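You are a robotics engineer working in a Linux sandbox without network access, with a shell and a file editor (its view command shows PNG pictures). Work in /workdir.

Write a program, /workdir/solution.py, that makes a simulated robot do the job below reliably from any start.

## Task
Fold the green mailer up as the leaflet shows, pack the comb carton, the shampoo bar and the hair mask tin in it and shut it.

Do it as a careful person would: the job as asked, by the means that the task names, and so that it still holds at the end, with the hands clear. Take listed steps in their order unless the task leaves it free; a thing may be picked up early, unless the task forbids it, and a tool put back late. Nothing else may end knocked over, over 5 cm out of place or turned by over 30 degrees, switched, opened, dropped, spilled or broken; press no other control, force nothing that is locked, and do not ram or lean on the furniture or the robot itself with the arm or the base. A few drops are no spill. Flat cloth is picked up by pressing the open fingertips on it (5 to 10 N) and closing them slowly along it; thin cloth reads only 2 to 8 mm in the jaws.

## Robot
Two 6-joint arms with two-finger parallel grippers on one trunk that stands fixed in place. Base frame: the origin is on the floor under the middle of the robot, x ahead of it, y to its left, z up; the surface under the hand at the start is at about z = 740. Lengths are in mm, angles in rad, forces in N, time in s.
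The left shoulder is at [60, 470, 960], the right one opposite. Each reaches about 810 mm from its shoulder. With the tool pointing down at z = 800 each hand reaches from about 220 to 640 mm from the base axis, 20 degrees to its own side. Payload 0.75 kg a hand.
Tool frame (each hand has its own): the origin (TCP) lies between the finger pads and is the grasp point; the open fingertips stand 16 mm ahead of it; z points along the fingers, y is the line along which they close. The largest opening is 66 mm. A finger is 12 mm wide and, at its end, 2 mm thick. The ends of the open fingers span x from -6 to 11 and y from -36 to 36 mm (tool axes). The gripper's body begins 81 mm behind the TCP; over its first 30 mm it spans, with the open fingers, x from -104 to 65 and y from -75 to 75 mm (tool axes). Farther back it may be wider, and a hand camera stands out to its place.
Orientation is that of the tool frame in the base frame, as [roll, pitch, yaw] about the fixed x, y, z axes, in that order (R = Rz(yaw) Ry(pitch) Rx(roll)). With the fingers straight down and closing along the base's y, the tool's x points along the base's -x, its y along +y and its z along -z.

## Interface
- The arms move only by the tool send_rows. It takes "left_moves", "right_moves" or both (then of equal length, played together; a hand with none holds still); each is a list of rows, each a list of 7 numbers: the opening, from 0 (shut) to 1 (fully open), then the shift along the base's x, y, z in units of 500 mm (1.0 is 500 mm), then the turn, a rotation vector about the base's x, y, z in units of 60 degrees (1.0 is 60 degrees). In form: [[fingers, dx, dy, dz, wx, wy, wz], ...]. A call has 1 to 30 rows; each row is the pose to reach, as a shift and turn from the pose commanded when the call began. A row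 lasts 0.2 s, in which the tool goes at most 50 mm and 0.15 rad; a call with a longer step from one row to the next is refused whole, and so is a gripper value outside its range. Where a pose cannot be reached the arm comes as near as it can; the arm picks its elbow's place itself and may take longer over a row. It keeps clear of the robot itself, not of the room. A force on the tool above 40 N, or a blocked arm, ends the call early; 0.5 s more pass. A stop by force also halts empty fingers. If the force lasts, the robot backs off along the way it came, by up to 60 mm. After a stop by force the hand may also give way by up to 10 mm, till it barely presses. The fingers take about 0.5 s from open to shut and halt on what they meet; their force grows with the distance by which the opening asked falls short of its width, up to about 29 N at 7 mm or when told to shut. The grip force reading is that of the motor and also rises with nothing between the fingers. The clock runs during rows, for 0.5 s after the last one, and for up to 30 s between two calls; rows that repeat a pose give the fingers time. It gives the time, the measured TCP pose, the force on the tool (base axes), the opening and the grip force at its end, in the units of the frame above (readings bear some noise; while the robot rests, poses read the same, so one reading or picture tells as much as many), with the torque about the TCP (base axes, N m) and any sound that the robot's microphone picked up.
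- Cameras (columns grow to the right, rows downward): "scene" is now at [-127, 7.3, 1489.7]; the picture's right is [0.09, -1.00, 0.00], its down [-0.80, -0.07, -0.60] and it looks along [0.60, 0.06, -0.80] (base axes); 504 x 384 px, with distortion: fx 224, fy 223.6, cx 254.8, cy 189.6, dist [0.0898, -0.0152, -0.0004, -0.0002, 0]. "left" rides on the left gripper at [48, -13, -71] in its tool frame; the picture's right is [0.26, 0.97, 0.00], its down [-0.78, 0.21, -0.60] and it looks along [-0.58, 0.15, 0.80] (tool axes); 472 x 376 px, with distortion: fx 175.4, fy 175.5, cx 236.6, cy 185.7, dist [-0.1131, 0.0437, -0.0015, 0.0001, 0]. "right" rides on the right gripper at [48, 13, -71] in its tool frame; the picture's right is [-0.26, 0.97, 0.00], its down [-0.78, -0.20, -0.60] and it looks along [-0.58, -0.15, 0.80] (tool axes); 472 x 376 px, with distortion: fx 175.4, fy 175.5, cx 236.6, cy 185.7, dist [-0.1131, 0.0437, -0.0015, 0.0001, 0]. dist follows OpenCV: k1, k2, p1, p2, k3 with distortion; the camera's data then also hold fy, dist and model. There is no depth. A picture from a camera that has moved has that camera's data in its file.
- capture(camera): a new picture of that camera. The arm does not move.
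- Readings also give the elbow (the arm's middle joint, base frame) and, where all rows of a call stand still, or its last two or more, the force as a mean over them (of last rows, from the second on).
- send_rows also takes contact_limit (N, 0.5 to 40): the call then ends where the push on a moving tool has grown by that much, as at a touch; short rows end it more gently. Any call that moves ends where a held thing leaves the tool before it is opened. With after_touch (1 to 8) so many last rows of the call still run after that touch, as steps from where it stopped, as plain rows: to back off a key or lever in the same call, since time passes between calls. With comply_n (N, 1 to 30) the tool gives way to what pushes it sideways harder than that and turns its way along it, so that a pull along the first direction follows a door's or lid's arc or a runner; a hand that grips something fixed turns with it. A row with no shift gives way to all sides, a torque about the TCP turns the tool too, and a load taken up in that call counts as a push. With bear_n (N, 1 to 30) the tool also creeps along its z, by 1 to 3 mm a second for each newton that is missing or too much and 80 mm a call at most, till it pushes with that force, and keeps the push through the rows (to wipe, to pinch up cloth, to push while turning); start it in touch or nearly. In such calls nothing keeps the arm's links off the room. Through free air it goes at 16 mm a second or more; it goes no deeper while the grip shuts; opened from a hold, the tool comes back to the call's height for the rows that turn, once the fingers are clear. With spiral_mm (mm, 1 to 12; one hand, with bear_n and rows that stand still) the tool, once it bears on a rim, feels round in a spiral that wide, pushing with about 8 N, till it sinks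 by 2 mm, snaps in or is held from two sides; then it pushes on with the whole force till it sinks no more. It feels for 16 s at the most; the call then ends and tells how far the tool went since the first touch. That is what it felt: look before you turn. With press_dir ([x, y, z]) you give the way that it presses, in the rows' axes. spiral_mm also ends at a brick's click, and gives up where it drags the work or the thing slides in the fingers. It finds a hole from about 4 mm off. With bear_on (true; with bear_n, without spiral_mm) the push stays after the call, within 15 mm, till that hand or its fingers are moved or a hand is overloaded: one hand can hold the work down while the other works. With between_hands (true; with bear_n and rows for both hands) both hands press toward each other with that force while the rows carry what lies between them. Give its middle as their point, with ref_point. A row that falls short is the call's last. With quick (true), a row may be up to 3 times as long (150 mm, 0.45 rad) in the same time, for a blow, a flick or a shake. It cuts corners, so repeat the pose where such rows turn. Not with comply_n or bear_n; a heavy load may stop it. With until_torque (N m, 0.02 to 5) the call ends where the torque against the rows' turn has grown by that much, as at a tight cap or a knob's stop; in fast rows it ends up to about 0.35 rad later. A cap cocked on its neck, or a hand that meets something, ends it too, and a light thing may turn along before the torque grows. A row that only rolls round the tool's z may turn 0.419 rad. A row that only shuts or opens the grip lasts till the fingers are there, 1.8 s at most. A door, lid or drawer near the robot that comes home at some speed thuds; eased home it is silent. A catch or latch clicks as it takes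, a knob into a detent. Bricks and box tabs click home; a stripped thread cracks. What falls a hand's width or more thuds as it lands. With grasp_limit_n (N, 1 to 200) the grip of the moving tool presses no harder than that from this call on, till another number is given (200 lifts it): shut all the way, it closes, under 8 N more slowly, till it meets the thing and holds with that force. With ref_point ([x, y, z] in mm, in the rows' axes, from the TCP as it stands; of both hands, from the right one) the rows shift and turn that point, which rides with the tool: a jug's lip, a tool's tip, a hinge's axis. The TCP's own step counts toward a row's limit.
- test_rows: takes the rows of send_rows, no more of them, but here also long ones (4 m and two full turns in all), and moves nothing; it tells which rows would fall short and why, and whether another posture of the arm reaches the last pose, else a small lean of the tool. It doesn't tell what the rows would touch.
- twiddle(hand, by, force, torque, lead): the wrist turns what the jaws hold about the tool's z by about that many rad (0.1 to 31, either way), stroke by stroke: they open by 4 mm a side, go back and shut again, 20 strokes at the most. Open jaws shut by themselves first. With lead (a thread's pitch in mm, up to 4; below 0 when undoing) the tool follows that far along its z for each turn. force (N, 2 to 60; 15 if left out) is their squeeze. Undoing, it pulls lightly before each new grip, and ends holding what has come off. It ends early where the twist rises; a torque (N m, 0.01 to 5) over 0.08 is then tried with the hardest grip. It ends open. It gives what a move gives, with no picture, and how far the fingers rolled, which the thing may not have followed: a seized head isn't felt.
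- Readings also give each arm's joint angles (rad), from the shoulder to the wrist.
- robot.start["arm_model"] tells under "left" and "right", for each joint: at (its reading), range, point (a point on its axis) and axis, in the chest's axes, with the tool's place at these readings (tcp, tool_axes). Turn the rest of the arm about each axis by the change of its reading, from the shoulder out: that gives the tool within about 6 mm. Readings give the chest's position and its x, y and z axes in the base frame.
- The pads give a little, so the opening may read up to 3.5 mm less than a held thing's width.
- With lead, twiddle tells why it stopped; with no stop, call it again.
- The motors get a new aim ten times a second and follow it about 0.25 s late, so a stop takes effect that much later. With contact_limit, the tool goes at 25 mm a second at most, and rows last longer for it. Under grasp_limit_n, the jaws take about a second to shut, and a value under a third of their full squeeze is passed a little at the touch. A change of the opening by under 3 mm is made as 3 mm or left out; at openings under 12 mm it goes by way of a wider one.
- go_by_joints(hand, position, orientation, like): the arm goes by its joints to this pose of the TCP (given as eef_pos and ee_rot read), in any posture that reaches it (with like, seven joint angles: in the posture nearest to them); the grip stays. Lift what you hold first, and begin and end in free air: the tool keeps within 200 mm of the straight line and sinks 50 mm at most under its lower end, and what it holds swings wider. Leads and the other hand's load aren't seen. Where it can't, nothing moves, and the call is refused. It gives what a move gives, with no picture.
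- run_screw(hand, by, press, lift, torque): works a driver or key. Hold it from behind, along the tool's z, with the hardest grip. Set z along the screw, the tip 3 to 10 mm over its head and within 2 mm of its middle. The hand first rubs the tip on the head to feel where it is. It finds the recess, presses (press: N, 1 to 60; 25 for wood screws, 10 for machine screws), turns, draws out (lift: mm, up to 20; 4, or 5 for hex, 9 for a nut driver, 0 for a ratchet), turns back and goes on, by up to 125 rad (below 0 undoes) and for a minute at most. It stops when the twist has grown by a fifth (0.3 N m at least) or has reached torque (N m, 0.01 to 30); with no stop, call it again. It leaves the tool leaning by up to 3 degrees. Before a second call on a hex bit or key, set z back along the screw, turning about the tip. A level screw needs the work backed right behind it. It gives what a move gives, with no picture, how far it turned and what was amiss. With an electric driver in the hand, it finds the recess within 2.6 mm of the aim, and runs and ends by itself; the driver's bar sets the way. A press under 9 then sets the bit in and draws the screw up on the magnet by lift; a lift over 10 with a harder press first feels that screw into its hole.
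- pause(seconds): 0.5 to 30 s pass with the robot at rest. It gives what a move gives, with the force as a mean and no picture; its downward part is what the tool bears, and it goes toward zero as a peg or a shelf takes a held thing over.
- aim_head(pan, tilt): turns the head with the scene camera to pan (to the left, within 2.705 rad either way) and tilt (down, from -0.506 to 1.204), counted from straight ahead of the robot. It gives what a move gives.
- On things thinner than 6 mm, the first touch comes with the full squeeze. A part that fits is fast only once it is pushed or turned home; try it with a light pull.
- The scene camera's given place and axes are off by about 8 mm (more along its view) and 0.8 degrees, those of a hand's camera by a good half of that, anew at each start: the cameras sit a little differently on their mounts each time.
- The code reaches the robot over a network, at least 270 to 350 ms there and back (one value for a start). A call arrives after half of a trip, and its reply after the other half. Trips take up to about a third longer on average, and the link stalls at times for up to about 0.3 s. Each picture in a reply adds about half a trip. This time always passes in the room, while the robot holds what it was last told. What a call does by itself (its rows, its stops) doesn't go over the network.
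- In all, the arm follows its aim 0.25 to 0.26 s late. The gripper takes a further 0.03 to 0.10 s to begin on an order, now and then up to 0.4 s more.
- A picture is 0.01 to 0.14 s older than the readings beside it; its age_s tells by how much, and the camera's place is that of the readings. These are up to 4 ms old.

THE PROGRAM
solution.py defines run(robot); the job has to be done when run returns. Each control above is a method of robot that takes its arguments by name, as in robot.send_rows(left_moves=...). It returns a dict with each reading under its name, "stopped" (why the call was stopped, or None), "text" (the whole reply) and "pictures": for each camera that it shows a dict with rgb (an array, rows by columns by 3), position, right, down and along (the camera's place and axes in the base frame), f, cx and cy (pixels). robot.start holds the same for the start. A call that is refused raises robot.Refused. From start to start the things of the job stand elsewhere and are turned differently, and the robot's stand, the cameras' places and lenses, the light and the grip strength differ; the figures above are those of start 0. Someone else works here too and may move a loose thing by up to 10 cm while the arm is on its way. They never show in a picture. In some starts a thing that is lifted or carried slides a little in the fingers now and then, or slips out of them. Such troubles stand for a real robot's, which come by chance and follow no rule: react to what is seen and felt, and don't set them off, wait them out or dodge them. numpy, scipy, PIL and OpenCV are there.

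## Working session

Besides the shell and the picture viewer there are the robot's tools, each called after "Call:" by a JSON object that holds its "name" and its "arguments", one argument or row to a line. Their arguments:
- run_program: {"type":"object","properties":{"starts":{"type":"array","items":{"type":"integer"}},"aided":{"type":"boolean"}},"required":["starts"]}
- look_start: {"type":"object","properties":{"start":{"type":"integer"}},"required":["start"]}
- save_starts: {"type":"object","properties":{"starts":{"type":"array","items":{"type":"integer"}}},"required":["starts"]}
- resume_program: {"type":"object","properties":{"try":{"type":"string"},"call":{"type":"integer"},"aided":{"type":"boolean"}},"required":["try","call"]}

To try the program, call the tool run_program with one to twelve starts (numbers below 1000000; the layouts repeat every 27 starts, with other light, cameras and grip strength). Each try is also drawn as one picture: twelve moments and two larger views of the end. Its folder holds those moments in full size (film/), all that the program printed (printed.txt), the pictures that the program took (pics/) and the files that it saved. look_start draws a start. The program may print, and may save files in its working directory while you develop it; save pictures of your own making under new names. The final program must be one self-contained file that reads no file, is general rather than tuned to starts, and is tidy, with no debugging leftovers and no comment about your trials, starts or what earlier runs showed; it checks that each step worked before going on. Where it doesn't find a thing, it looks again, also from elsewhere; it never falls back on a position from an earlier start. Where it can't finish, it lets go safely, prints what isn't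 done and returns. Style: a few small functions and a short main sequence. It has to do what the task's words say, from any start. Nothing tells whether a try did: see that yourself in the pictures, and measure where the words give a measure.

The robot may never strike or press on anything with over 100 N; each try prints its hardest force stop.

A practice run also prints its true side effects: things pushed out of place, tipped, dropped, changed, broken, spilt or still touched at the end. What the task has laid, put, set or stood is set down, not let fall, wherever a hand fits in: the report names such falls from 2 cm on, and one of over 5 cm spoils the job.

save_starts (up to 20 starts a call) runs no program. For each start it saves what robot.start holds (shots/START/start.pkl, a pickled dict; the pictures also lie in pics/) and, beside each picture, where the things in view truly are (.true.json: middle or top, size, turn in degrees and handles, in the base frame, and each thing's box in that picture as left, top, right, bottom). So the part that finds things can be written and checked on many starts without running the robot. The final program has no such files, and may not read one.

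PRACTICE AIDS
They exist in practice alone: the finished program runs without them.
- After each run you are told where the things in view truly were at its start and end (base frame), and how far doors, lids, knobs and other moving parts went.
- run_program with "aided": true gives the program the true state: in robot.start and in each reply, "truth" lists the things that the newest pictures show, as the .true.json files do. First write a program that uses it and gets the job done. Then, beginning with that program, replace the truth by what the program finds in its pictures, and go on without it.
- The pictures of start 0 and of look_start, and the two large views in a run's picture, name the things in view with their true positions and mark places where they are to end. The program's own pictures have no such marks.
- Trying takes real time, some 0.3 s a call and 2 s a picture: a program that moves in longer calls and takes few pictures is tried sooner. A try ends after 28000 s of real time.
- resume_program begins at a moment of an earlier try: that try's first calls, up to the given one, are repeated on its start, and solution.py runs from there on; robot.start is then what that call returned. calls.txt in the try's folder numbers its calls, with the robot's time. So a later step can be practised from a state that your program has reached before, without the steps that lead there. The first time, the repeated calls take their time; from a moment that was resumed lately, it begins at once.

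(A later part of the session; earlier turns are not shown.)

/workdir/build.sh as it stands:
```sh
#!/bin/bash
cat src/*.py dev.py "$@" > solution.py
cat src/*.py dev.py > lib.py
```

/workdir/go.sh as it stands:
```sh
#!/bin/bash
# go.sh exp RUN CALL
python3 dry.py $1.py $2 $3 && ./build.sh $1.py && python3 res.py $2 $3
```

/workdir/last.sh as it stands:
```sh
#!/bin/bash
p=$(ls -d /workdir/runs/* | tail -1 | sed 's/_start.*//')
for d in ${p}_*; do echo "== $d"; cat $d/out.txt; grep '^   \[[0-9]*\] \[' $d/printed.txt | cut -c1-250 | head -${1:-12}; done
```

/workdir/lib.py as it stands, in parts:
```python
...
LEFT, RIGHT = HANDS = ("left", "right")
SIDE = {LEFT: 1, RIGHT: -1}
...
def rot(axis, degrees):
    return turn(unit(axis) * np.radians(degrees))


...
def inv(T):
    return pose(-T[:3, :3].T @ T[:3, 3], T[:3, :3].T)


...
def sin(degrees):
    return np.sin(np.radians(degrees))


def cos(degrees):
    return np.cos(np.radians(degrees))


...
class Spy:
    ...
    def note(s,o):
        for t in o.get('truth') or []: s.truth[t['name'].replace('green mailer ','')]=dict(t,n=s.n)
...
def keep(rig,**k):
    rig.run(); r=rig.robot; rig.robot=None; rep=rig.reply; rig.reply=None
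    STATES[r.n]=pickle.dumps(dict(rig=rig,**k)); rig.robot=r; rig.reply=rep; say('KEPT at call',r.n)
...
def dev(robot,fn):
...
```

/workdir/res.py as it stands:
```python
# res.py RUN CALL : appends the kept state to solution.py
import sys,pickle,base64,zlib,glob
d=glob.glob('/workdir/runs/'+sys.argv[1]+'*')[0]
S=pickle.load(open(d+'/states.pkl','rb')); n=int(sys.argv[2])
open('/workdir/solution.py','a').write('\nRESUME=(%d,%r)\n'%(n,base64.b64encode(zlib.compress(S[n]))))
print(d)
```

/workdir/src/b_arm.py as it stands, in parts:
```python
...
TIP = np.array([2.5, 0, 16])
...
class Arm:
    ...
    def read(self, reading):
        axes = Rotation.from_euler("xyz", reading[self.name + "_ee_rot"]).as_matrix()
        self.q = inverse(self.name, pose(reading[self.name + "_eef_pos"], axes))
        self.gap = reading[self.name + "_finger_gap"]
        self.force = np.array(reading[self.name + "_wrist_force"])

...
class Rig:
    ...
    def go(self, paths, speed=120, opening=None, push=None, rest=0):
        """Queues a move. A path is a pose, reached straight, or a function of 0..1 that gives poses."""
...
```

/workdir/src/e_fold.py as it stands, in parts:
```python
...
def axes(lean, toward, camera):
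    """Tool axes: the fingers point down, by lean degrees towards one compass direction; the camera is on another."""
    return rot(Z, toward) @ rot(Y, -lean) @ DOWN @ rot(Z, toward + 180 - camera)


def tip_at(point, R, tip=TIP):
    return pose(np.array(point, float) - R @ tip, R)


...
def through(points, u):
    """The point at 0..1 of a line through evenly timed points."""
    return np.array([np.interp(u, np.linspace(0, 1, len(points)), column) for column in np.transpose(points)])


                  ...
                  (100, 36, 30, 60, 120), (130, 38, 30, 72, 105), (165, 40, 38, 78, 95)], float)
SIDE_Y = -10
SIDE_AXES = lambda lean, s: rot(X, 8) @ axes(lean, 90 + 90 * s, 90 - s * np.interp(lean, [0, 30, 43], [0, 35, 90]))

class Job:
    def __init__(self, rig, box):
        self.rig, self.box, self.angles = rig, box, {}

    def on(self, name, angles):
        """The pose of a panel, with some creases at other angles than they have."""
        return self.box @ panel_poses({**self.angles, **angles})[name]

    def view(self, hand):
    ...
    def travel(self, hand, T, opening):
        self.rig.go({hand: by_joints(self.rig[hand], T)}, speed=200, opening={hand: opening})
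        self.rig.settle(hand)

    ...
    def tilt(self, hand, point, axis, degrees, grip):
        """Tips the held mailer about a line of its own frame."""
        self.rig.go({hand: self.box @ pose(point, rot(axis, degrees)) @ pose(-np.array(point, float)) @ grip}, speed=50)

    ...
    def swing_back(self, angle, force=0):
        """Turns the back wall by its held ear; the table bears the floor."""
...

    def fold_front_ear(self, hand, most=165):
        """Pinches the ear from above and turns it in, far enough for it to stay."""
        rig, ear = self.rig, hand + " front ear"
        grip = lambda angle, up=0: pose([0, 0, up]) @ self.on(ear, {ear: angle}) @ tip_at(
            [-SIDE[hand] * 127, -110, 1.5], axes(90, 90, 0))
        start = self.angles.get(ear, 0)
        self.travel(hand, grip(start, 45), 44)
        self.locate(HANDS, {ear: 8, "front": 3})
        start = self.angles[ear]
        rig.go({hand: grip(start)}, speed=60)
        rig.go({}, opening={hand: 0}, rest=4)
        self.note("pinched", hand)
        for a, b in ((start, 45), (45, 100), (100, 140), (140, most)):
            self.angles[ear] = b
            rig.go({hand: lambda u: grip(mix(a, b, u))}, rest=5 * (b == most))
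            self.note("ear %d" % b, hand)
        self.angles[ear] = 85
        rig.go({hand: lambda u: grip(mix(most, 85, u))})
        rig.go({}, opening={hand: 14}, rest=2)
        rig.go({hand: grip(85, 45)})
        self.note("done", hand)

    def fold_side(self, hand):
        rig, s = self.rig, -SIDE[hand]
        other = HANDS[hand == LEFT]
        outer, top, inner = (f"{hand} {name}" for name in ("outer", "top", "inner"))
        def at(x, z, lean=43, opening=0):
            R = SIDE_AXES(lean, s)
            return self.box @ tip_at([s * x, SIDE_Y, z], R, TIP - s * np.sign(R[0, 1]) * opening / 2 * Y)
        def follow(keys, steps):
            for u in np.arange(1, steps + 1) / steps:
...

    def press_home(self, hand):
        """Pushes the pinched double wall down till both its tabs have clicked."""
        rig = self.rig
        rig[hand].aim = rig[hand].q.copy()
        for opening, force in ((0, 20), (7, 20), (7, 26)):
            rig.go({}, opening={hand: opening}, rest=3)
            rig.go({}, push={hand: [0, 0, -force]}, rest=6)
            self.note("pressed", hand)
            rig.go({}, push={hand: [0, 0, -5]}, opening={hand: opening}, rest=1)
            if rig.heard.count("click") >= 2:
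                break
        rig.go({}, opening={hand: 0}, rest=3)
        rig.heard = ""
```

```bash
cd /workdir && python3 - <<'E'
s=open('src/e_fold.py').read()
s=s.replace('''[-SIDE[hand] * 127, -110, 1.5], axes(90, 90, 0))''','''[-SIDE[hand] * 129, -110, 1.5], rot(Z, SIDE[hand] * 11) @ axes(90, 90, 0))''').replace('most=165','most=162')
open('src/e_fold.py','w').write(s)
E
cat > t2.py <<'E'
def main(rig,j):
    j.swing_back(60,2); j.fold_front_ear(LEFT)
E
python3 dry.py t2.py 047 95; sed -i 's/60,2/75,2/' t2.py; python3 dry.py t2.py 047 95; ./go.sh e32 048 139 | grep -v "{'r.plat'"
```

```text
   15s pinched {'r.plat': 195, 'r.fing-back': 9, 'r.fing-lid': 0, 'r.fing-right wing': 0, 'r.rail-lid': 0, 'r.rail-right wing': 1, 'r.body-lid': 0, 'r.body-tuck': 0, 'r.body-right wing': 0, 'r.cam-lid': 0, 'r.cam-right wing': 0} 
   22s ear 140 {'l.fing-front': 4} 
   24s ear 162 {'l.fing-front': 0} 
   28s done {'l.fing-front': 0} 
rows time 27.8
   14s pinched {'r.plat': 195, 'r.cam-lid': 0, 'r.cam-right wing': 0} 
   21s ear 140 {'l.fing-front': 4} 
   23s ear 162 {'hh': 27, 'l.fing-front': 0} 
   27s done {'hh': 28, 'l.fing-front': 0} 
rows time 27.200000000000003
   19s ear 165 {'hh': 24} 
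   21s keep {'hh': 28} 
   29s ear 45 {'hh': 25} 
   34s ear 140 {'r.fing-front': 4} 
   36s ear 162 {'hh': 29, 'r.fing-front': 0} 
   40s done {'hh': 29, 'r.fing-front': 0} 
   53s keep {'l.fing-front': 5} 
   57s lifted {'r.low': 19} 
   59s under {'r.low': 19} 
   61s outer 68 {'r.rail-right inner': 4} 
rows time 79.0
/workdir/runs/048_start9
```

Call:
{"name": "resume_program", "arguments": {
  "try": "runs/048_start9",
  "call": 139,
  "aided": true
}}

```text
start 9: the program ran to its end; ended at 420 s after 70 calls; force stops 0; side effects: order box right side is still touched; order box right inner is still touched; order box left side is still touched; order box left inner is still touched; picture: runs/050_start9/film.png
truly, at the start (base frame, mm): green mailer middle [345.0, -78.0, 741.0], turned -98.0 degrees; comb carton middle [568.0, 249.0, 748.0], turned 157.0 degrees; green mailer inside top [349.0, -79.0, 743.0], turned -98.0 degrees; shampoo bar middle [431.0, 246.0, 750.0], turned 174.0 degrees; hair mask tin middle [485.0, 117.0, 749.0], turned -18.0 degrees; green mailer left inner wall middle [374.0, 126.0, 741.0], turned to 0.0 degrees (shut 90.0, open 0.0); green mailer front wall middle [252.0, -65.0, 741.0], turned to 0.0 degrees (shut 90.0, open 0.0); green mailer back wall middle [439.0, -91.0, 741.0], turned to -0.0 degrees (shut 90.0, open 0.0); green mailer right outer wall middle [327.0, -206.0, 741.0], turned to -0.0 degrees (shut 90.0, open 0.0); green mailer left wall top middle [368.0, 88.0, 741.0], turned to 0.0 degrees (shut 90.0, open 0.0); green mailer right front ear middle [237.0, -180.0, 741.0], turned to -0.0 degrees (shut 90.0, open 0.0); green mailer right back ear middle [421.0, -206.0, 741.0], turned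 to 0.0 degrees (shut 90.0, open 0.0); green mailer right wall top middle [322.0, -244.0, 741.0], turned to 0.0 degrees (shut 90.0, open 0.0); green mailer left outer wall middle [363.0, 50.0, 741.0], turned to -0.0 degrees (shut 90.0, open 0.0); green mailer left front ear middle [269.0, 50.0, 741.0], turned to -0.0 degrees (shut 90.0, open 0.0); green mailer left back ear middle [453.0, 24.0, 741.0], turned to 0.0 degrees (shut 90.0, open 0.0)
truly, at the end (base frame, mm): green mailer middle [390.0, 22.0, 742.0], turned -77.0 degrees; comb carton middle [568.0, 249.0, 748.0], turned 157.0 degrees; green mailer inside top [394.0, 23.0, 744.0], turned -77.0 degrees; shampoo bar middle [431.0, 246.0, 750.0], turned 174.0 degrees; green mailer left inner wall middle [371.0, 107.0, 779.0], turned to 99.8 degrees (shut 90.0, open 0.0); green mailer left outer wall middle [370.0, 114.0, 777.0], turned to 90.1 degrees (shut 90.0, open 0.0); green mailer right inner wall middle [407.0, -55.0, 780.0], turned to 86.2 degrees (shut 90.0, open 0.0); green mailer right outer wall middle [411.0, -69.0, 778.0], turned to 89.7 degrees (shut 90.0, open 0.0); green mailer right front ear middle [377.0, -73.0, 778.0], turned to 89.5 degrees (shut 90.0, open 0.0); green mailer right wall top middle [410.0, -65.0, 814.0], turned to 81.5 degrees (shut 90.0, open 0.0); green mailer left wall top middle [370.0, 110.0, 813.0], turned to 80.5 degrees (shut 90.0, open 0.0); green mailer left back ear middle [404.0, 118.0, 777.0], turned to 89.6 degrees (shut 90.0, open 0.0); green mailer right back ear middle [443.0, -58.0, 778.0], turned to 89.5 degrees (shut 90.0, open 0.0); green mailer front wall middle [331.0, 9.0, 777.0], turned to 87.9 degrees (shut 90.0, open 0.0); green mailer back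 wall middle [450.0, 36.0, 778.0], turned to 86.8 degrees (shut 90.0, open 0.0); green mailer left lid wing middle [431.0, 143.0, 870.0], turned to 0.4 degrees (shut 90.0, open 0.0)
truly, parts that move: green mailer left inner wall turns from 90 (shut) to 0 (open) degrees: 0 at the start, 0 to 109.9 on the way, 99.8 at the end; green mailer front wall turns from 90 (shut) to 0 (open) degrees: 0 at the start, 0 to 88.1 on the way, 87.9 at the end; green mailer back wall turns from 90 (shut) to 0 (open) degrees: -0 at the start, -0 to 86.8 on the way, 86.8 at the end; green mailer right outer wall turns from 90 (shut) to 0 (open) degrees: -0 at the start, -0 to 90.3 on the way, 89.7 at the end; green mailer left wall top turns from 90 (shut) to 0 (open) degrees: 0 at the start, 0 to 80.8 on the way, 80.5 at the end; green mailer right front ear turns from 90 (shut) to 0 (open) degrees: -0 at the start, -20.2 to 151.3 on the way, 89.5 at the end; green mailer right back ear turns from 90 (shut) to 0 (open) degrees: 0 at the start, 0 to 164 on the way, 89.5 at the end; green mailer right wall top turns from 90 (shut) to 0 (open) degrees: 0 at the start, 0 to 99.2 on the way, 81.5 at the end
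```

```bash
cd /workdir && ./last.sh
```

```text
== /workdir/runs/050_start9
   [141] moved [ 3.  -6.9  3. ] sd[0.4 0.7 0.2] fit0.60 err[-0.5  0.2 -0.4] B 85~1(86)
[143 295s] pressed box[377, -59, 741] -115 t0 | B86 lfe89 rfe-20 lbe89 rbe89 LO89 LT70 LI109 | l [-91   5  31] e[0 0 0] F[  9 -14  23] g8 | r [90 21 13] e[ 1 -2 -1] F[-1  0  3] g2
[145 299s] pressed box[377, -59, 741] -115 t0 | F86 B86 lfe89 rfe-20 lbe89 rbe90 LO89 LT80 LI99 | l [-91   2  26] e[-1 -2 -5] F[ 11 -13  18] g9 | r [90 21 13] e[ 1 -2 -1] F[-1  0  2] g2
   [148] moved [-0.6 -2.4 -2. ] sd[0.6 0.8 0.2] fit0.80 err[-0.2  0.4 -0.4] B 86~0(86) rbe 62~2(60)
   [151] moved [-1.7 -1.9  0. ] sd[0.4 0.7 0.2] fit0.80 err[0.1 0.2 0.3]
KEPT at call 151
[154 314s] ear 65 box[372, -57, 741] -119 t0 | F87 rfe-20 lbe89 rbe70 LO89 LT80 LI99 | l [-91   2  25] e[-2 -3 -5] F[  9 -10   7] g8 | r [113  26  39] e[-1  0  0] F[ -4 -10   6] g0
[156 316s] ear 110 box[372, -57, 741] -119 t0 | F87 B86 lfe89 rfe-20 lbe89 rbe106 LO89 LT80 LI99 | l [-91   2  25] e[-2 -3 -5] F[ 7 -8  6] g8 | r [83 20 41] e[1 0 0] F[ -4 -12   3] g0
[158 320s] ear 165 box[372, -57, 741] -119 t0 | F87 B86 lfe89 lbe89 rbe164 LO89 LT80 LI99 | l [-91   3  25] e[-2 -3 -5] F[ 5 -6  6] g8 | r [51 43 43] e[-1 -2  0] F[ -5 -10   4] g0
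   [160] moved [ 1.4 -1.2  0. ] sd[0.9 1.2 0.3] fit0.90 err[ 1.  -0.   0.3] B 87~0(87)
KEPT at call 160
   [163] moved [-1.5  1.5 -0.3] sd[0.6 0.8 0.2] fit0.65 err[-0.5  1.4 -0.1] rfe -20~1(-20) F 88~1(88)
[165 333s] pinched box[372, -57, 741] -119 t0 | F87 B86 rfe-19 lbe89 rbe89 LO89 LT80 LI99 | l [-91   2  25] e[-2 -3 -5] F[ 3 -2  4] g8 | r [127 -74  51] e[ 1  0 -1] F[2 5 8] g2
[167 337s] ear 45 box[372, -56, 742] -119 t0 | F87 B86 rfe44 lbe89 rbe89 LO89 LT80 LI99 | l [-91   1  25] e[-3 -4 -5] F[-8 12  2] g8 | r [118 -35  53] e[ 0 -1  0] F[ 6 14 -6] g2
[169 341s] ear 100 box[371, -57, 742] -119 t0 | F87 B86 lfe89 rfe99 lbe89 rbe89 LO89 LT80 LI99 | l [-90   1  26] e[-2 -4 -5] F[-6  9  2] g8 | r [ 84 -24  54] e[ 0 -1  0] F[ 6 14 -5] g2
[171 344s] ear 140 box[371, -57, 742] -119 t0 | F88 B86 lfe89 rfe139 lbe89 rbe89 LO89 LT80 LI99 | l [-90   1  25] e[-2 -4 -5] F[-5  7  4] g8 | r [ 61 -36  53] e[1 0 0] F[ 6 11 -7] g2
[173 348s] ear 162 box[372, -57, 742] -119 t0 | F86 B86 lfe89 rfe151 lbe89 rbe89 LO89 LT80 LI99 | l [-90   1  25] e[-2 -4 -5] F[-4  5  4] g8 | r [ 56 -44  53] e[3 5 0] F[ 6  8 -5] g3
[175 354s] done box[372, -57, 742] -119 t0 | F87 B86 lfe89 rfe85 lbe89 rbe89 LO89 LT80 LI99 | l [-91   1  26] e[-3 -4 -5] F[-2  5  4] g8 | r [ 93 -24  98] e[ 0 -2 -1] F[ 0 -1 -8] g14
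KEPT at call 175
   [180] moved [ 0.5  1.3 -0.4] sd[0.4 0.8 0.2] fit0.75 err[ 0.   1.1 -0.1] B 86~0(87)
KEPT at call 180
[183 377s] lifted box[389, 22, 749] -78 t5 | F87 B86 lbe89 LO89 LT80 LI99 | l [-95   2  26] e[-3 -1 -5] F[  9 -13  -5] g8 | r [259 -10   5] e[0 0 0] F[-9 -4  6] g0
[185 380s] under box[389, 24, 742] -78 t0 | F87 B86 lbe89 LO90 LT80 LI99 RO11 RT6 RI5 | l [-95   2  26] e[-6 -1 -5] F[-10  14   5] g8 | r [227 -10  26] e[ 2  0 -1] F[ 12   4 -11] g0
[187 383s] outer 42 box[390, 24, 742] -78 t0 | F87 B86 rfe85 lbe89 LO90 LT80 LI99 RO25 RT27 RI14 | l [-94   3  26] e[-5 -1 -5] F[ 3 -3  1] g8 | r [181  -8  73] e[ 4  2 -1] F[ 0 -2 -7] g0
[189 386s] outer 68 box[391, 24, 741] -77 t0 | F87 rfe87 lbe89 rbe89 LO90 LT80 LI99 RO67 RT11 RI3 | l [-95   4  26] e[-6  0 -5] F[2 0 1] g8 | r [122  -6  62] e[2 3 5] F[-6 -9 10] g0
[191 388s] outer 92 box[391, 24, 741] -77 t0 | F87 rfe89 lbe89 rbe89 LO90 LT80 LI99 RO87 RT11 RI3 | l [-95   3  26] e[-6  0 -5] F[1 0 2] g8 | r [97 -8 54] e[ 2  2 -1] F[ -9 -10   4] g0
[193 392s] up box[390, 24, 742] -78 t0 | F87 rfe88 lbe89 rbe89 LO90 LT80 LI99 RO81 RT13 RI4 | l [-94   3  26] e[-5 -1 -5] F[0 0 0] g8 | r [121 -26  97] e[ 1  0 -1] F[12 10 -6] g64
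[196 395s] over box[390, 24, 741] -78 t0 | F87 lfe89 rfe90 lbe89 rbe90 LO90 LT80 LI99 RO90 RT68 RI13 | l [-94   3  26] e[-5 -1 -5] F[1 0 0] g8 | r [ 67 -21  68] e[2 1 1] F[ -8 -12   3] g64
[198 399s] down box[390, 23, 741] -78 t0 | F87 B86 lfe89 rfe89 lbe89 rbe89 LO90 LT80 LI99 RO90 RT99 RI25 | l [-94   2  26] e[-5 -1 -5] F[1 1 0] g8 | r [ 69 -11  44] e[0 1 4] F[ -8 -13   5] g52
[200 402s] near box[391, 24, 742] -77 t0 | F87 B86 rfe89 lbe89 rbe89 LO90 LT80 LI99 RO89 RT98 RI63 | l [-94   3  26] e[-5  0 -5] F[1 0 0] g8 | r [80 -8 33] e[-5  2 11] F[ 7 13  0] g22
[202 404s] shut box[390, 22, 742] -77 t0 | F87 B86 rfe89 lbe89 rbe89 LO89 LT80 LI99 RO89 RT95 RI68 | l [-93   1  26] e[-4 -2 -5] F[ 0 -1 -2] g8 | r [82 -9 33] e[-7  0  9] F[ 8 16  0] g20
[204 408s] pressed box[390, 22, 741] -78 t0 | F87 B86 rfe89 lbe89 rbe89 LO89 LT80 LI99 RO89 RT91 RI72 | l [-93   1  26] e[-4 -2 -5] F[ 2  0 -1] g8 | r [ 82 -10  33] e[0 0 0] F[10 13 24] g20
[206 412s] pressed box[390, 22, 742] -78 t0 | F87 B86 rfe89 lbe89 rbe89 LO89 LT80 LI99 RO89 RT89 RI76 | l [-93   1  26] e[-4 -2 -5] F[ 0  1 -1] g8 | r [ 83 -10  32] e[ 1 -1  0] F[11 15 25] g19
[208 417s] pressed box[390, 22, 741] -78 t0 | F87 B86 rfe89 lbe89 rbe89 LO89 LT80 LI99 RO89 RT86 RI80 | l [-93   1  26] e[-4 -2 -5] F[ 0  0 -1] g8 | r [ 83 -10  32] e[ 1 -1  0] F[ 2  2 28] g18
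KEPT at call 209
   [144] ['heard: click, click']
```

```bash
cd /workdir && python3 - <<'E'
s=open('src/e_fold.py').read()
a=s.index('    def fold_side'); b=s.index('    def press_home')
s=s[:a]+'''    def side_pose(self, hand, x, z, lean=43, opening=0):
        """The tool with its inner fingertip x out from the middle and z high, leaning outwards."""
        s = -SIDE[hand]
        R = rot(X, 8) @ axes(lean, 90 + 90 * s, 90 - s * np.interp(lean, [0, 30, 43], [0, 35, 90]))
        return self.box @ tip_at([s * x, -10, z], R, TIP - s * np.sign(R[0, 1]) * opening / 2 * Y)

    def follow(self, hand, keys, steps):
        for u in np.arange(1, steps + 1) / steps:
            key = through(keys, u)
            self.rig.go({hand: self.side_pose(hand, *key)}, speed=100, opening={hand: key[3]})

    def curl_side(self, hand):
        rig, s = self.rig, -SIDE[hand]
        other = HANDS[hand == LEFT]
        outer, top, inner = (f"{hand} {name}" for name in ("outer", "top", "inner"))
        at = lambda *key: self.side_pose(hand, *key)
        arc = lambda angle, r: (96 + r * cos(angle), r * sin(angle), 43, 0)
        grip = inv(self.box) @ rig[other].goal
        self.travel(hand, at(262, 45), 0)
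        self.tilt(other, [-s * 93, 0, 0], Y, -s * 5, grip)
        rig.go({hand: at(258, 5)}, speed=60)
        rig.go({hand: at(230, 5)}, speed=50)
        rig.go({hand: at(*arc(12, 132))}, speed=50)
        self.tilt(other, [-s * 93, 0, 0], Y, 0, grip)
        self.note("under", hand)
        self.angles[outer] = 90
        self.follow(hand, [arc(*point) for point in ((12, 132), (28, 126), (42, 110), (55, 85), (68, 62), (80, 58), (92, 55))], 18)
        self.note("outer", hand)
        self.follow(hand, [arc(92, 55), (100, 112, 34, 0), (98, 114, 30, 64)], 8)
        self.angles.update({top: 45, inner: 45})
        self.follow(hand, [(98, 114, 30, 64), (75, 110, 28, 64), (52, 97, 25, 64), (38, 80, 22, 64)], 9)
        self.note("over", hand, other)
        self.angles.update({top: 90, inner: 90})

'''+s[b:]
a=s.index('SIDE_Y ='); b=s.index('class Job:')
s=s[:a]+'\n\n'+s[b:]
open('src/e_fold.py','w').write(s)
E
cat > e33.py <<'E'
def main(rig,j):
    h=RIGHT
    if 'right outer' not in j.angles: j.curl_side(h); keep(rig,j=j)
    for keys in ([(38,80,22,64),(35,60,14,63),(37,38,6,60)],[(37,38,6,60),(44,22,2,53),(56,11,0,40)],[(56,11,0,40),(66,8,0,30),(73,8,0,23)]):
        j.follow(h,keys,6); j.note('k',h)
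    rig.go({h:j.side_pose(h,85,12,0,10)},speed=50,opening={h:0},rest=4); j.note('shut',h)
    j.press_home(h); keep(rig,j=j)
def run(robot): dev(robot,main)
E
./go.sh e33 050 180 | grep -v "{'r.plat'"
```

```text
    6s under {'r.low': 19} 
rows time 26.6
/workdir/runs/050_start9
```

Call:
{"name": "resume_program", "arguments": {
  "try": "runs/050_start9",
  "call": 180,
  "aided": true
}}

```text
start 9: the program ran to its end; ended at 399 s after 13 calls; force stops 0; side effects: order box left side is still touched; order box left inner is still touched; picture: runs/051_start9/film.png
truly, at the start (base frame, mm): green mailer middle [345.0, -78.0, 741.0], turned -98.0 degrees; comb carton middle [568.0, 249.0, 748.0], turned 157.0 degrees; green mailer inside top [349.0, -79.0, 743.0], turned -98.0 degrees; shampoo bar middle [431.0, 246.0, 750.0], turned 174.0 degrees; hair mask tin middle [485.0, 117.0, 749.0], turned -18.0 degrees; green mailer left inner wall middle [374.0, 126.0, 741.0], turned to 0.0 degrees (shut 90.0, open 0.0); green mailer front wall middle [252.0, -65.0, 741.0], turned to 0.0 degrees (shut 90.0, open 0.0); green mailer back wall middle [439.0, -91.0, 741.0], turned to -0.0 degrees (shut 90.0, open 0.0); green mailer right outer wall middle [327.0, -206.0, 741.0], turned to -0.0 degrees (shut 90.0, open 0.0); green mailer left wall top middle [368.0, 88.0, 741.0], turned to 0.0 degrees (shut 90.0, open 0.0); green mailer right front ear middle [237.0, -180.0, 741.0], turned to -0.0 degrees (shut 90.0, open 0.0); green mailer right back ear middle [421.0, -206.0, 741.0], turned to 0.0 degrees (shut 90.0, open 0.0); green mailer right wall top middle [322.0, -244.0, 741.0], turned to 0.0 degrees (shut 90.0, open 0.0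); green mailer left outer wall middle [363.0, 50.0, 741.0], turned to -0.0 degrees (shut 90.0, open 0.0); green mailer left front ear middle [269.0, 50.0, 741.0], turned to -0.0 degrees (shut 90.0, open 0.0); green mailer left back ear middle [453.0, 24.0, 741.0], turned to 0.0 degrees (shut 90.0, open 0.0)
truly, at the end (base frame, mm): green mailer middle [391.0, 23.0, 742.0], turned -78.0 degrees; comb carton middle [568.0, 249.0, 748.0], turned 157.0 degrees; green mailer inside top [395.0, 24.0, 743.0], turned -78.0 degrees; shampoo bar middle [431.0, 246.0, 750.0], turned 174.0 degrees; green mailer left inner wall middle [372.0, 108.0, 779.0], turned to 99.8 degrees (shut 90.0, open 0.0); green mailer left outer wall middle [371.0, 114.0, 777.0], turned to 90.0 degrees (shut 90.0, open 0.0); green mailer right outer wall middle [411.0, -68.0, 777.0], turned to 89.4 degrees (shut 90.0, open 0.0); green mailer right inner wall middle [409.0, -58.0, 780.0], turned to 98.3 degrees (shut 90.0, open 0.0); green mailer right front ear middle [377.0, -72.0, 777.0], turned to 89.5 degrees (shut 90.0, open 0.0); green mailer left front ear middle [338.0, 104.0, 777.0], turned to 89.6 degrees (shut 90.0, open 0.0); green mailer left wall top middle [371.0, 111.0, 813.0], turned to 80.5 degrees (shut 90.0, open 0.0); green mailer left back ear middle [405.0, 118.0, 777.0], turned to 89.6 degrees (shut 90.0, open 0.0); green mailer right wall top middle [410.0, -65.0, 814.0], turned to 74.1 degrees (shut 90.0, open 0.0); green mailer right back ear middle [444.0, -58.0, 777.0], turned to 89.5 degrees (shut 90.0, open 0.0); green mailer front wall middle [332.0, 10.0, 777.0], turned to 87.9 degrees (shut 90.0, open 0.0); green mailer back wall middle [450.0, 36.0, 777.0],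 turned to 86.8 degrees (shut 90.0, open 0.0)
truly, parts that move: green mailer left inner wall turns from 90 (shut) to 0 (open) degrees: 0 at the start, 0 to 109.9 on the way, 99.8 at the end; green mailer front wall turns from 90 (shut) to 0 (open) degrees: 0 at the start, 0 to 88.1 on the way, 87.9 at the end; green mailer back wall turns from 90 (shut) to 0 (open) degrees: -0 at the start, -0 to 86.8 on the way, 86.8 at the end; green mailer right outer wall turns from 90 (shut) to 0 (open) degrees: -0 at the start, -0 to 90.3 on the way, 89.4 at the end; green mailer left wall top turns from 90 (shut) to 0 (open) degrees: 0 at the start, 0 to 80.8 on the way, 80.5 at the end; green mailer right front ear turns from 90 (shut) to 0 (open) degrees: -0 at the start, -20.2 to 151.3 on the way, 89.5 at the end; green mailer right back ear turns from 90 (shut) to 0 (open) degrees: 0 at the start, 0 to 164 on the way, 89.5 at the end; green mailer right wall top turns from 90 (shut) to 0 (open) degrees: 0 at the start, 0 to 99.7 on the way, 74.1 at the end
```

```bash
cd /workdir && ./last.sh
```

```text
== /workdir/runs/051_start9
[183 379s] under box[389, 22, 742] -78 t0 | F87 B86 rfe85 lbe89 LO90 LT80 LI99 RO11 RT6 RI5 | l [-93   2  26] e[-4 -1 -5] F[-10  16   5] g8 | r [227 -11  26] e[ 2 -1 -1] F[  9   3 -10] g0
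[185 384s] outer box[391, 24, 742] -78 t0 | F87 rfe89 lbe89 rbe89 LO90 LT80 LI99 RO88 RT11 RI3 | l [-94   4  26] e[-5  0 -5] F[1 1 0] g8 | r [97 -8 54] e[ 3  2 -1] F[ -8 -11   6] g0
[188 389s] over box[391, 23, 741] -78 t0 | F87 lfe89 rfe90 lbe89 rbe90 LO90 LT80 LI99 RO90 RT69 RI13 | l [-94   3  26] e[-5  0 -5] F[ 1  1 -1] g8 | r [ 67 -20  69] e[2 2 1] F[ -9 -14   4] g64
KEPT at call 188
[190 392s] k box[391, 23, 741] -78 t0 | F87 lfe89 rfe90 lbe89 rbe90 LO90 LT80 LI99 RO90 RT99 RI23 | l [-94   3  26] e[-5  0 -5] F[0 1 0] g8 | r [ 66 -11  37] e[-1  2  3] F[ -9 -14   5] g62
[192 395s] k box[390, 23, 742] -78 t0 | F87 B86 lfe89 rfe89 lbe89 rbe89 LO89 LT80 LI99 RO90 RT99 RI55 | l [-93   2  26] e[-4 -1 -5] F[-1  0  0] g8 | r [ 75 -10  14] e[-1  0  3] F[ -9 -12   4] g40
Traceback (most recent call last):
  File "solution.py", line 986, in dev
    k=_U(io.BytesIO(zlib.decompress(base64.b64decode(st[1])))).load(); k['rig'].robot=spy; k['rig'].reply=robot.start; fn(**k)
                                                                                                                       ~~^^^^^
  File "solution.py", line 1015, in main
    j.follow(h,keys,6); j.note('k',h)
                        ~~~~~~^^^^^^^
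  File "solution.py", line 994, in _note
    tell(self.rig,label,cams,self.box)
    ~~~~^^^^^^^^^^^^^^^^^^^^^^^^^^^^^^
  File "solution.py", line 962, in tell
    rig.run(); r=rig.robot; n0=r.n
    ~~~~~~~^^
  File "solution.py", line 288, in run
    raise Failed(self.reply["stopped"] or "short")
<run_path>.Failed: stopped in row 6 (right hand): the held thing left the tool; the commanded pose is now the measured one

   [193] ['stopped in row 6 (right hand): the held thing left the tool; the commanded pose is now the measured one']
```

```bash
cd /workdir && ls && wc -l src/*.py && cat e33.py && cat go.sh build.sh last.sh res.py dev.py
```

```text
an4.py
an5.py
best.py
build.sh
cal.pkl
cal1.py
cal2.pkl
cal2.py
cam.py
chk.py
dev.py
dev0.py
dry.py
e1.py
e10.py
e11.py
e12.py
e13.py
e14.py
e15.py
e16.py
e17.py
e18.py
e19.py
e2.py
e20.py
e21.py
e22.py
e23.py
e24.py
e25.py
e26.py
e27.py
e28.py
e29.py
e3.py
e30.py
e31.py
e32.py
e33.py
e4.py
e5.py
e6.py
e7.py
e8.py
e9.py
go.sh
hand.py
jt.py
kin.py
last.sh
lay.py
lf.py
lg.py
lib.py
m1.py
m2.py
m3.py
mont.py
pics
pv.sh
res.py
runs
scan.py
shots
solution.py
src
start0
t.py
t2.py
tpl.pkl
tpl0.py
v
vis.py
xlib.py
xlib0.py
  132 src/a_geom.py
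  166 src/b_arm.py
   39 src/c_model.py
  123 src/c_see.py
  102 src/c_track.py
  102 src/d_cal.py
  271 src/e_fold.py
  935 total
def main(rig,j):
    h=RIGHT
    if 'right outer' not in j.angles: j.curl_side(h); keep(rig,j=j)
    for keys in ([(38,80,22,64),(35,60,14,63),(37,38,6,60)],[(37,38,6,60),(44,22,2,53),(56,11,0,40)],[(56,11,0,40),(66,8,0,30),(73,8,0,23)]):
        j.follow(h,keys,6); j.note('k',h)
    rig.go({h:j.side_pose(h,85,12,0,10)},speed=50,opening={h:0},rest=4); j.note('shut',h)
    j.press_home(h); keep(rig,j=j)
def run(robot): dev(robot,main)
#!/bin/bash
# go.sh exp RUN CALL
python3 dry.py $1.py $2 $3 && ./build.sh $1.py && python3 res.py $2 $3
#!/bin/bash
cat src/*.py dev.py "$@" > solution.py
cat src/*.py dev.py > lib.py
#!/bin/bash
p=$(ls -d /workdir/runs/* | tail -1 | sed 's/_start.*//')
for d in ${p}_*; do echo "== $d"; cat $d/out.txt; grep '^   \[[0-9]*\] \[' $d/printed.txt | cut -c1-250 | head -${1:-12}; done
# res.py RUN CALL : appends the kept state to solution.py
import sys,pickle,base64,zlib,glob
d=glob.glob('/workdir/runs/'+sys.argv[1]+'*')[0]
S=pickle.load(open(d+'/states.pkl','rb')); n=int(sys.argv[2])
open('/workdir/solution.py','a').write('\nRESUME=(%d,%r)\n'%(n,base64.b64encode(zlib.compress(S[n]))))
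print(d)


# ---- development helpers
np.set_printoptions(precision=1,suppress=True,linewidth=200)
import pickle, base64, zlib, traceback, sys
class Spy:
    """Counts calls, logs replies and truth."""
    def __init__(s,robot,n=0):
        s.r=robot; s.start=robot.start; s.Refused=robot.Refused; s.n=n; s.log=[]; s.truth={}; s.note(robot.start); s.t=robot.start.get('t',0)
    def note(s,o):
        for t in o.get('truth') or []: s.truth[t['name'].replace('green mailer ','')]=dict(t,n=s.n)
    def __getattr__(s,name):
        f=getattr(s.r,name)
        def call(**k):
            o=f(**k); s.n+=1; s.note(o); s.t=o.get('t',s.t)
            s.log.append((s.n,name,k,o))
            if name=='send_rows':
                extra=[l for l in o['text'].split('\n') if not l.startswith(('t:','left_','right_','chest','head','left joints allow','right joints allow'))]
                if extra: print('   [%d]'%s.n,extra)
            return o
        return call
SHORT={'front wall':'F','back wall':'B','left front ear':'lfe','right front ear':'rfe','left back ear':'lbe','right back ear':'rbe','left outer wall':'LO','left wall top':'LT','left inner wall':'LI','right outer wall':'RO','right wall top':'RT','right inner wall':'RI','lid':'lid','left lid wing':'lw','right lid wing':'rw','tuck flap':'tuck'}
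OUT=[]
def say(*a):
    OUT.append(' '.join(str(x) for x in a)); print(*a)
def tell(rig,label='',cams=(),B=None):
    rig.run(); r=rig.robot; n0=r.n
    for c in cams: rig.look(c)
    T=r.truth; m=T.get('green mailer')
    s='[%d %.0fs] %s '%(r.n,r.t,label)
    if m: s+='box%s %d t%d%s | '%([int(v) for v in m['centre']],m['yaw'],m['tilt'],'' if m['n']>=n0 else '?')
    s+=' '.join('%s%d'%(v,T[k]['now']) for k,v in SHORT.items() if k in T and T[k]['n']>=n0 and abs(T[k]['now'])>=1)
    for h in HANDS:
        a=rig[h]
        if a.tool[2,3]<950: s+=' | %s %s e%s F%s g%.0f'%(h[0],np.round(apply(inv(B) if B is not None else np.eye(4),apply(a.tool,TIPDEV))).astype(int),np.round((inv(B)[:3,:3] if B is not None else np.eye(3))@diff(a.goal,a.tool)[:3]).astype(int),np.round(a.force).astype(int),a.gap)
    say(s)
TIPDEV=np.array([2.5,0,16.])
STATES={}
def keep(rig,**k):
    rig.run(); r=rig.robot; rig.robot=None; rep=rig.reply; rig.reply=None
    STATES[r.n]=pickle.dumps(dict(rig=rig,**k)); rig.robot=r; rig.reply=rep; say('KEPT at call',r.n)
class _U(pickle.Unpickler):
    def find_class(s,m,n): return globals()[n] if n in ('Rig','Arm','Survey','Mailer','Job') else super().find_class(m,n)
def dev(robot,fn):
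    import io
    sys.modules.setdefault(__name__,type(sys)(__name__)).__dict__.update({k:v for k,v in globals().items() if isinstance(v,type)})
    st=globals().get('RESUME')
    spy=Spy(robot,st[0] if st else 0)
    try:
        if st:
            k=_U(io.BytesIO(zlib.decompress(base64.b64decode(st[1])))).load(); k['rig'].robot=spy; k['rig'].reply=robot.start; fn(**k)
        else: fn(Rig(spy))
    except Exception: say(traceback.format_exc()[-900:])
    pickle.dump(STATES,open('states.pkl','wb')); pickle.dump(spy.log,open('log.pkl','wb')); open('out.txt','w').write('\n'.join(OUT)+'\n')
    print('\n'*3000)

DRY=False
def _note(self,label,*cams):
    tell(self.rig,label,cams,self.box)
LONG={'front':'front wall','back':'back wall','tuck':'tuck flap','lid':'lid'}
for _s in ('left','right'): LONG.update({_s+' front ear':_s+' front ear',_s+' back ear':_s+' back ear',_s+' outer':_s+' outer wall',_s+' top':_s+' wall top',_s+' inner':_s+' inner wall',_s+' wing':_s+' lid wing'})
_real_locate=Job.locate
def _locate(self,cams=HANDS,doubts={},**k):
    if DRY: return True
    B0=self.box; n0=self.rig.robot.n; r=_real_locate(self,cams,doubts,**k); T=self.rig.robot.truth; m=T.get('green mailer')
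    s='   [%d] moved %s sd%s fit%.2f'%(self.rig.robot.n,local(B0,self.box)[[0,1,5]],np.array([self.errors[k] for k in('x','y','yaw')]),self.share)
    if m and m['n']>n0 and hasattr(self,'gauge'): s+=' err%s'%local(self.gauge@flat(m['centre'][0],m['centre'][1],m['yaw']),self.box)[[0,1,5]]
    for n in doubts: t=T.get(LONG[n]); s+=' %s %.0f~%.0f(%s)'%(SHORT[LONG[n]],self.angles[n],self.errors[n],'%.0f'%t['now'] if t and t['n']>n0 else '?')
    say(s); return r
def newjob(rig,sv):
    j=Job(rig,sv.blank)
    if not DRY:
        rig.look('scene'); m=rig.robot.truth['green mailer']; j.gauge=sv.blank@inv(flat(m['centre'][0],m['centre'][1],m['yaw']))
    return j
Job.note=_note; Job.locate=_locate
```

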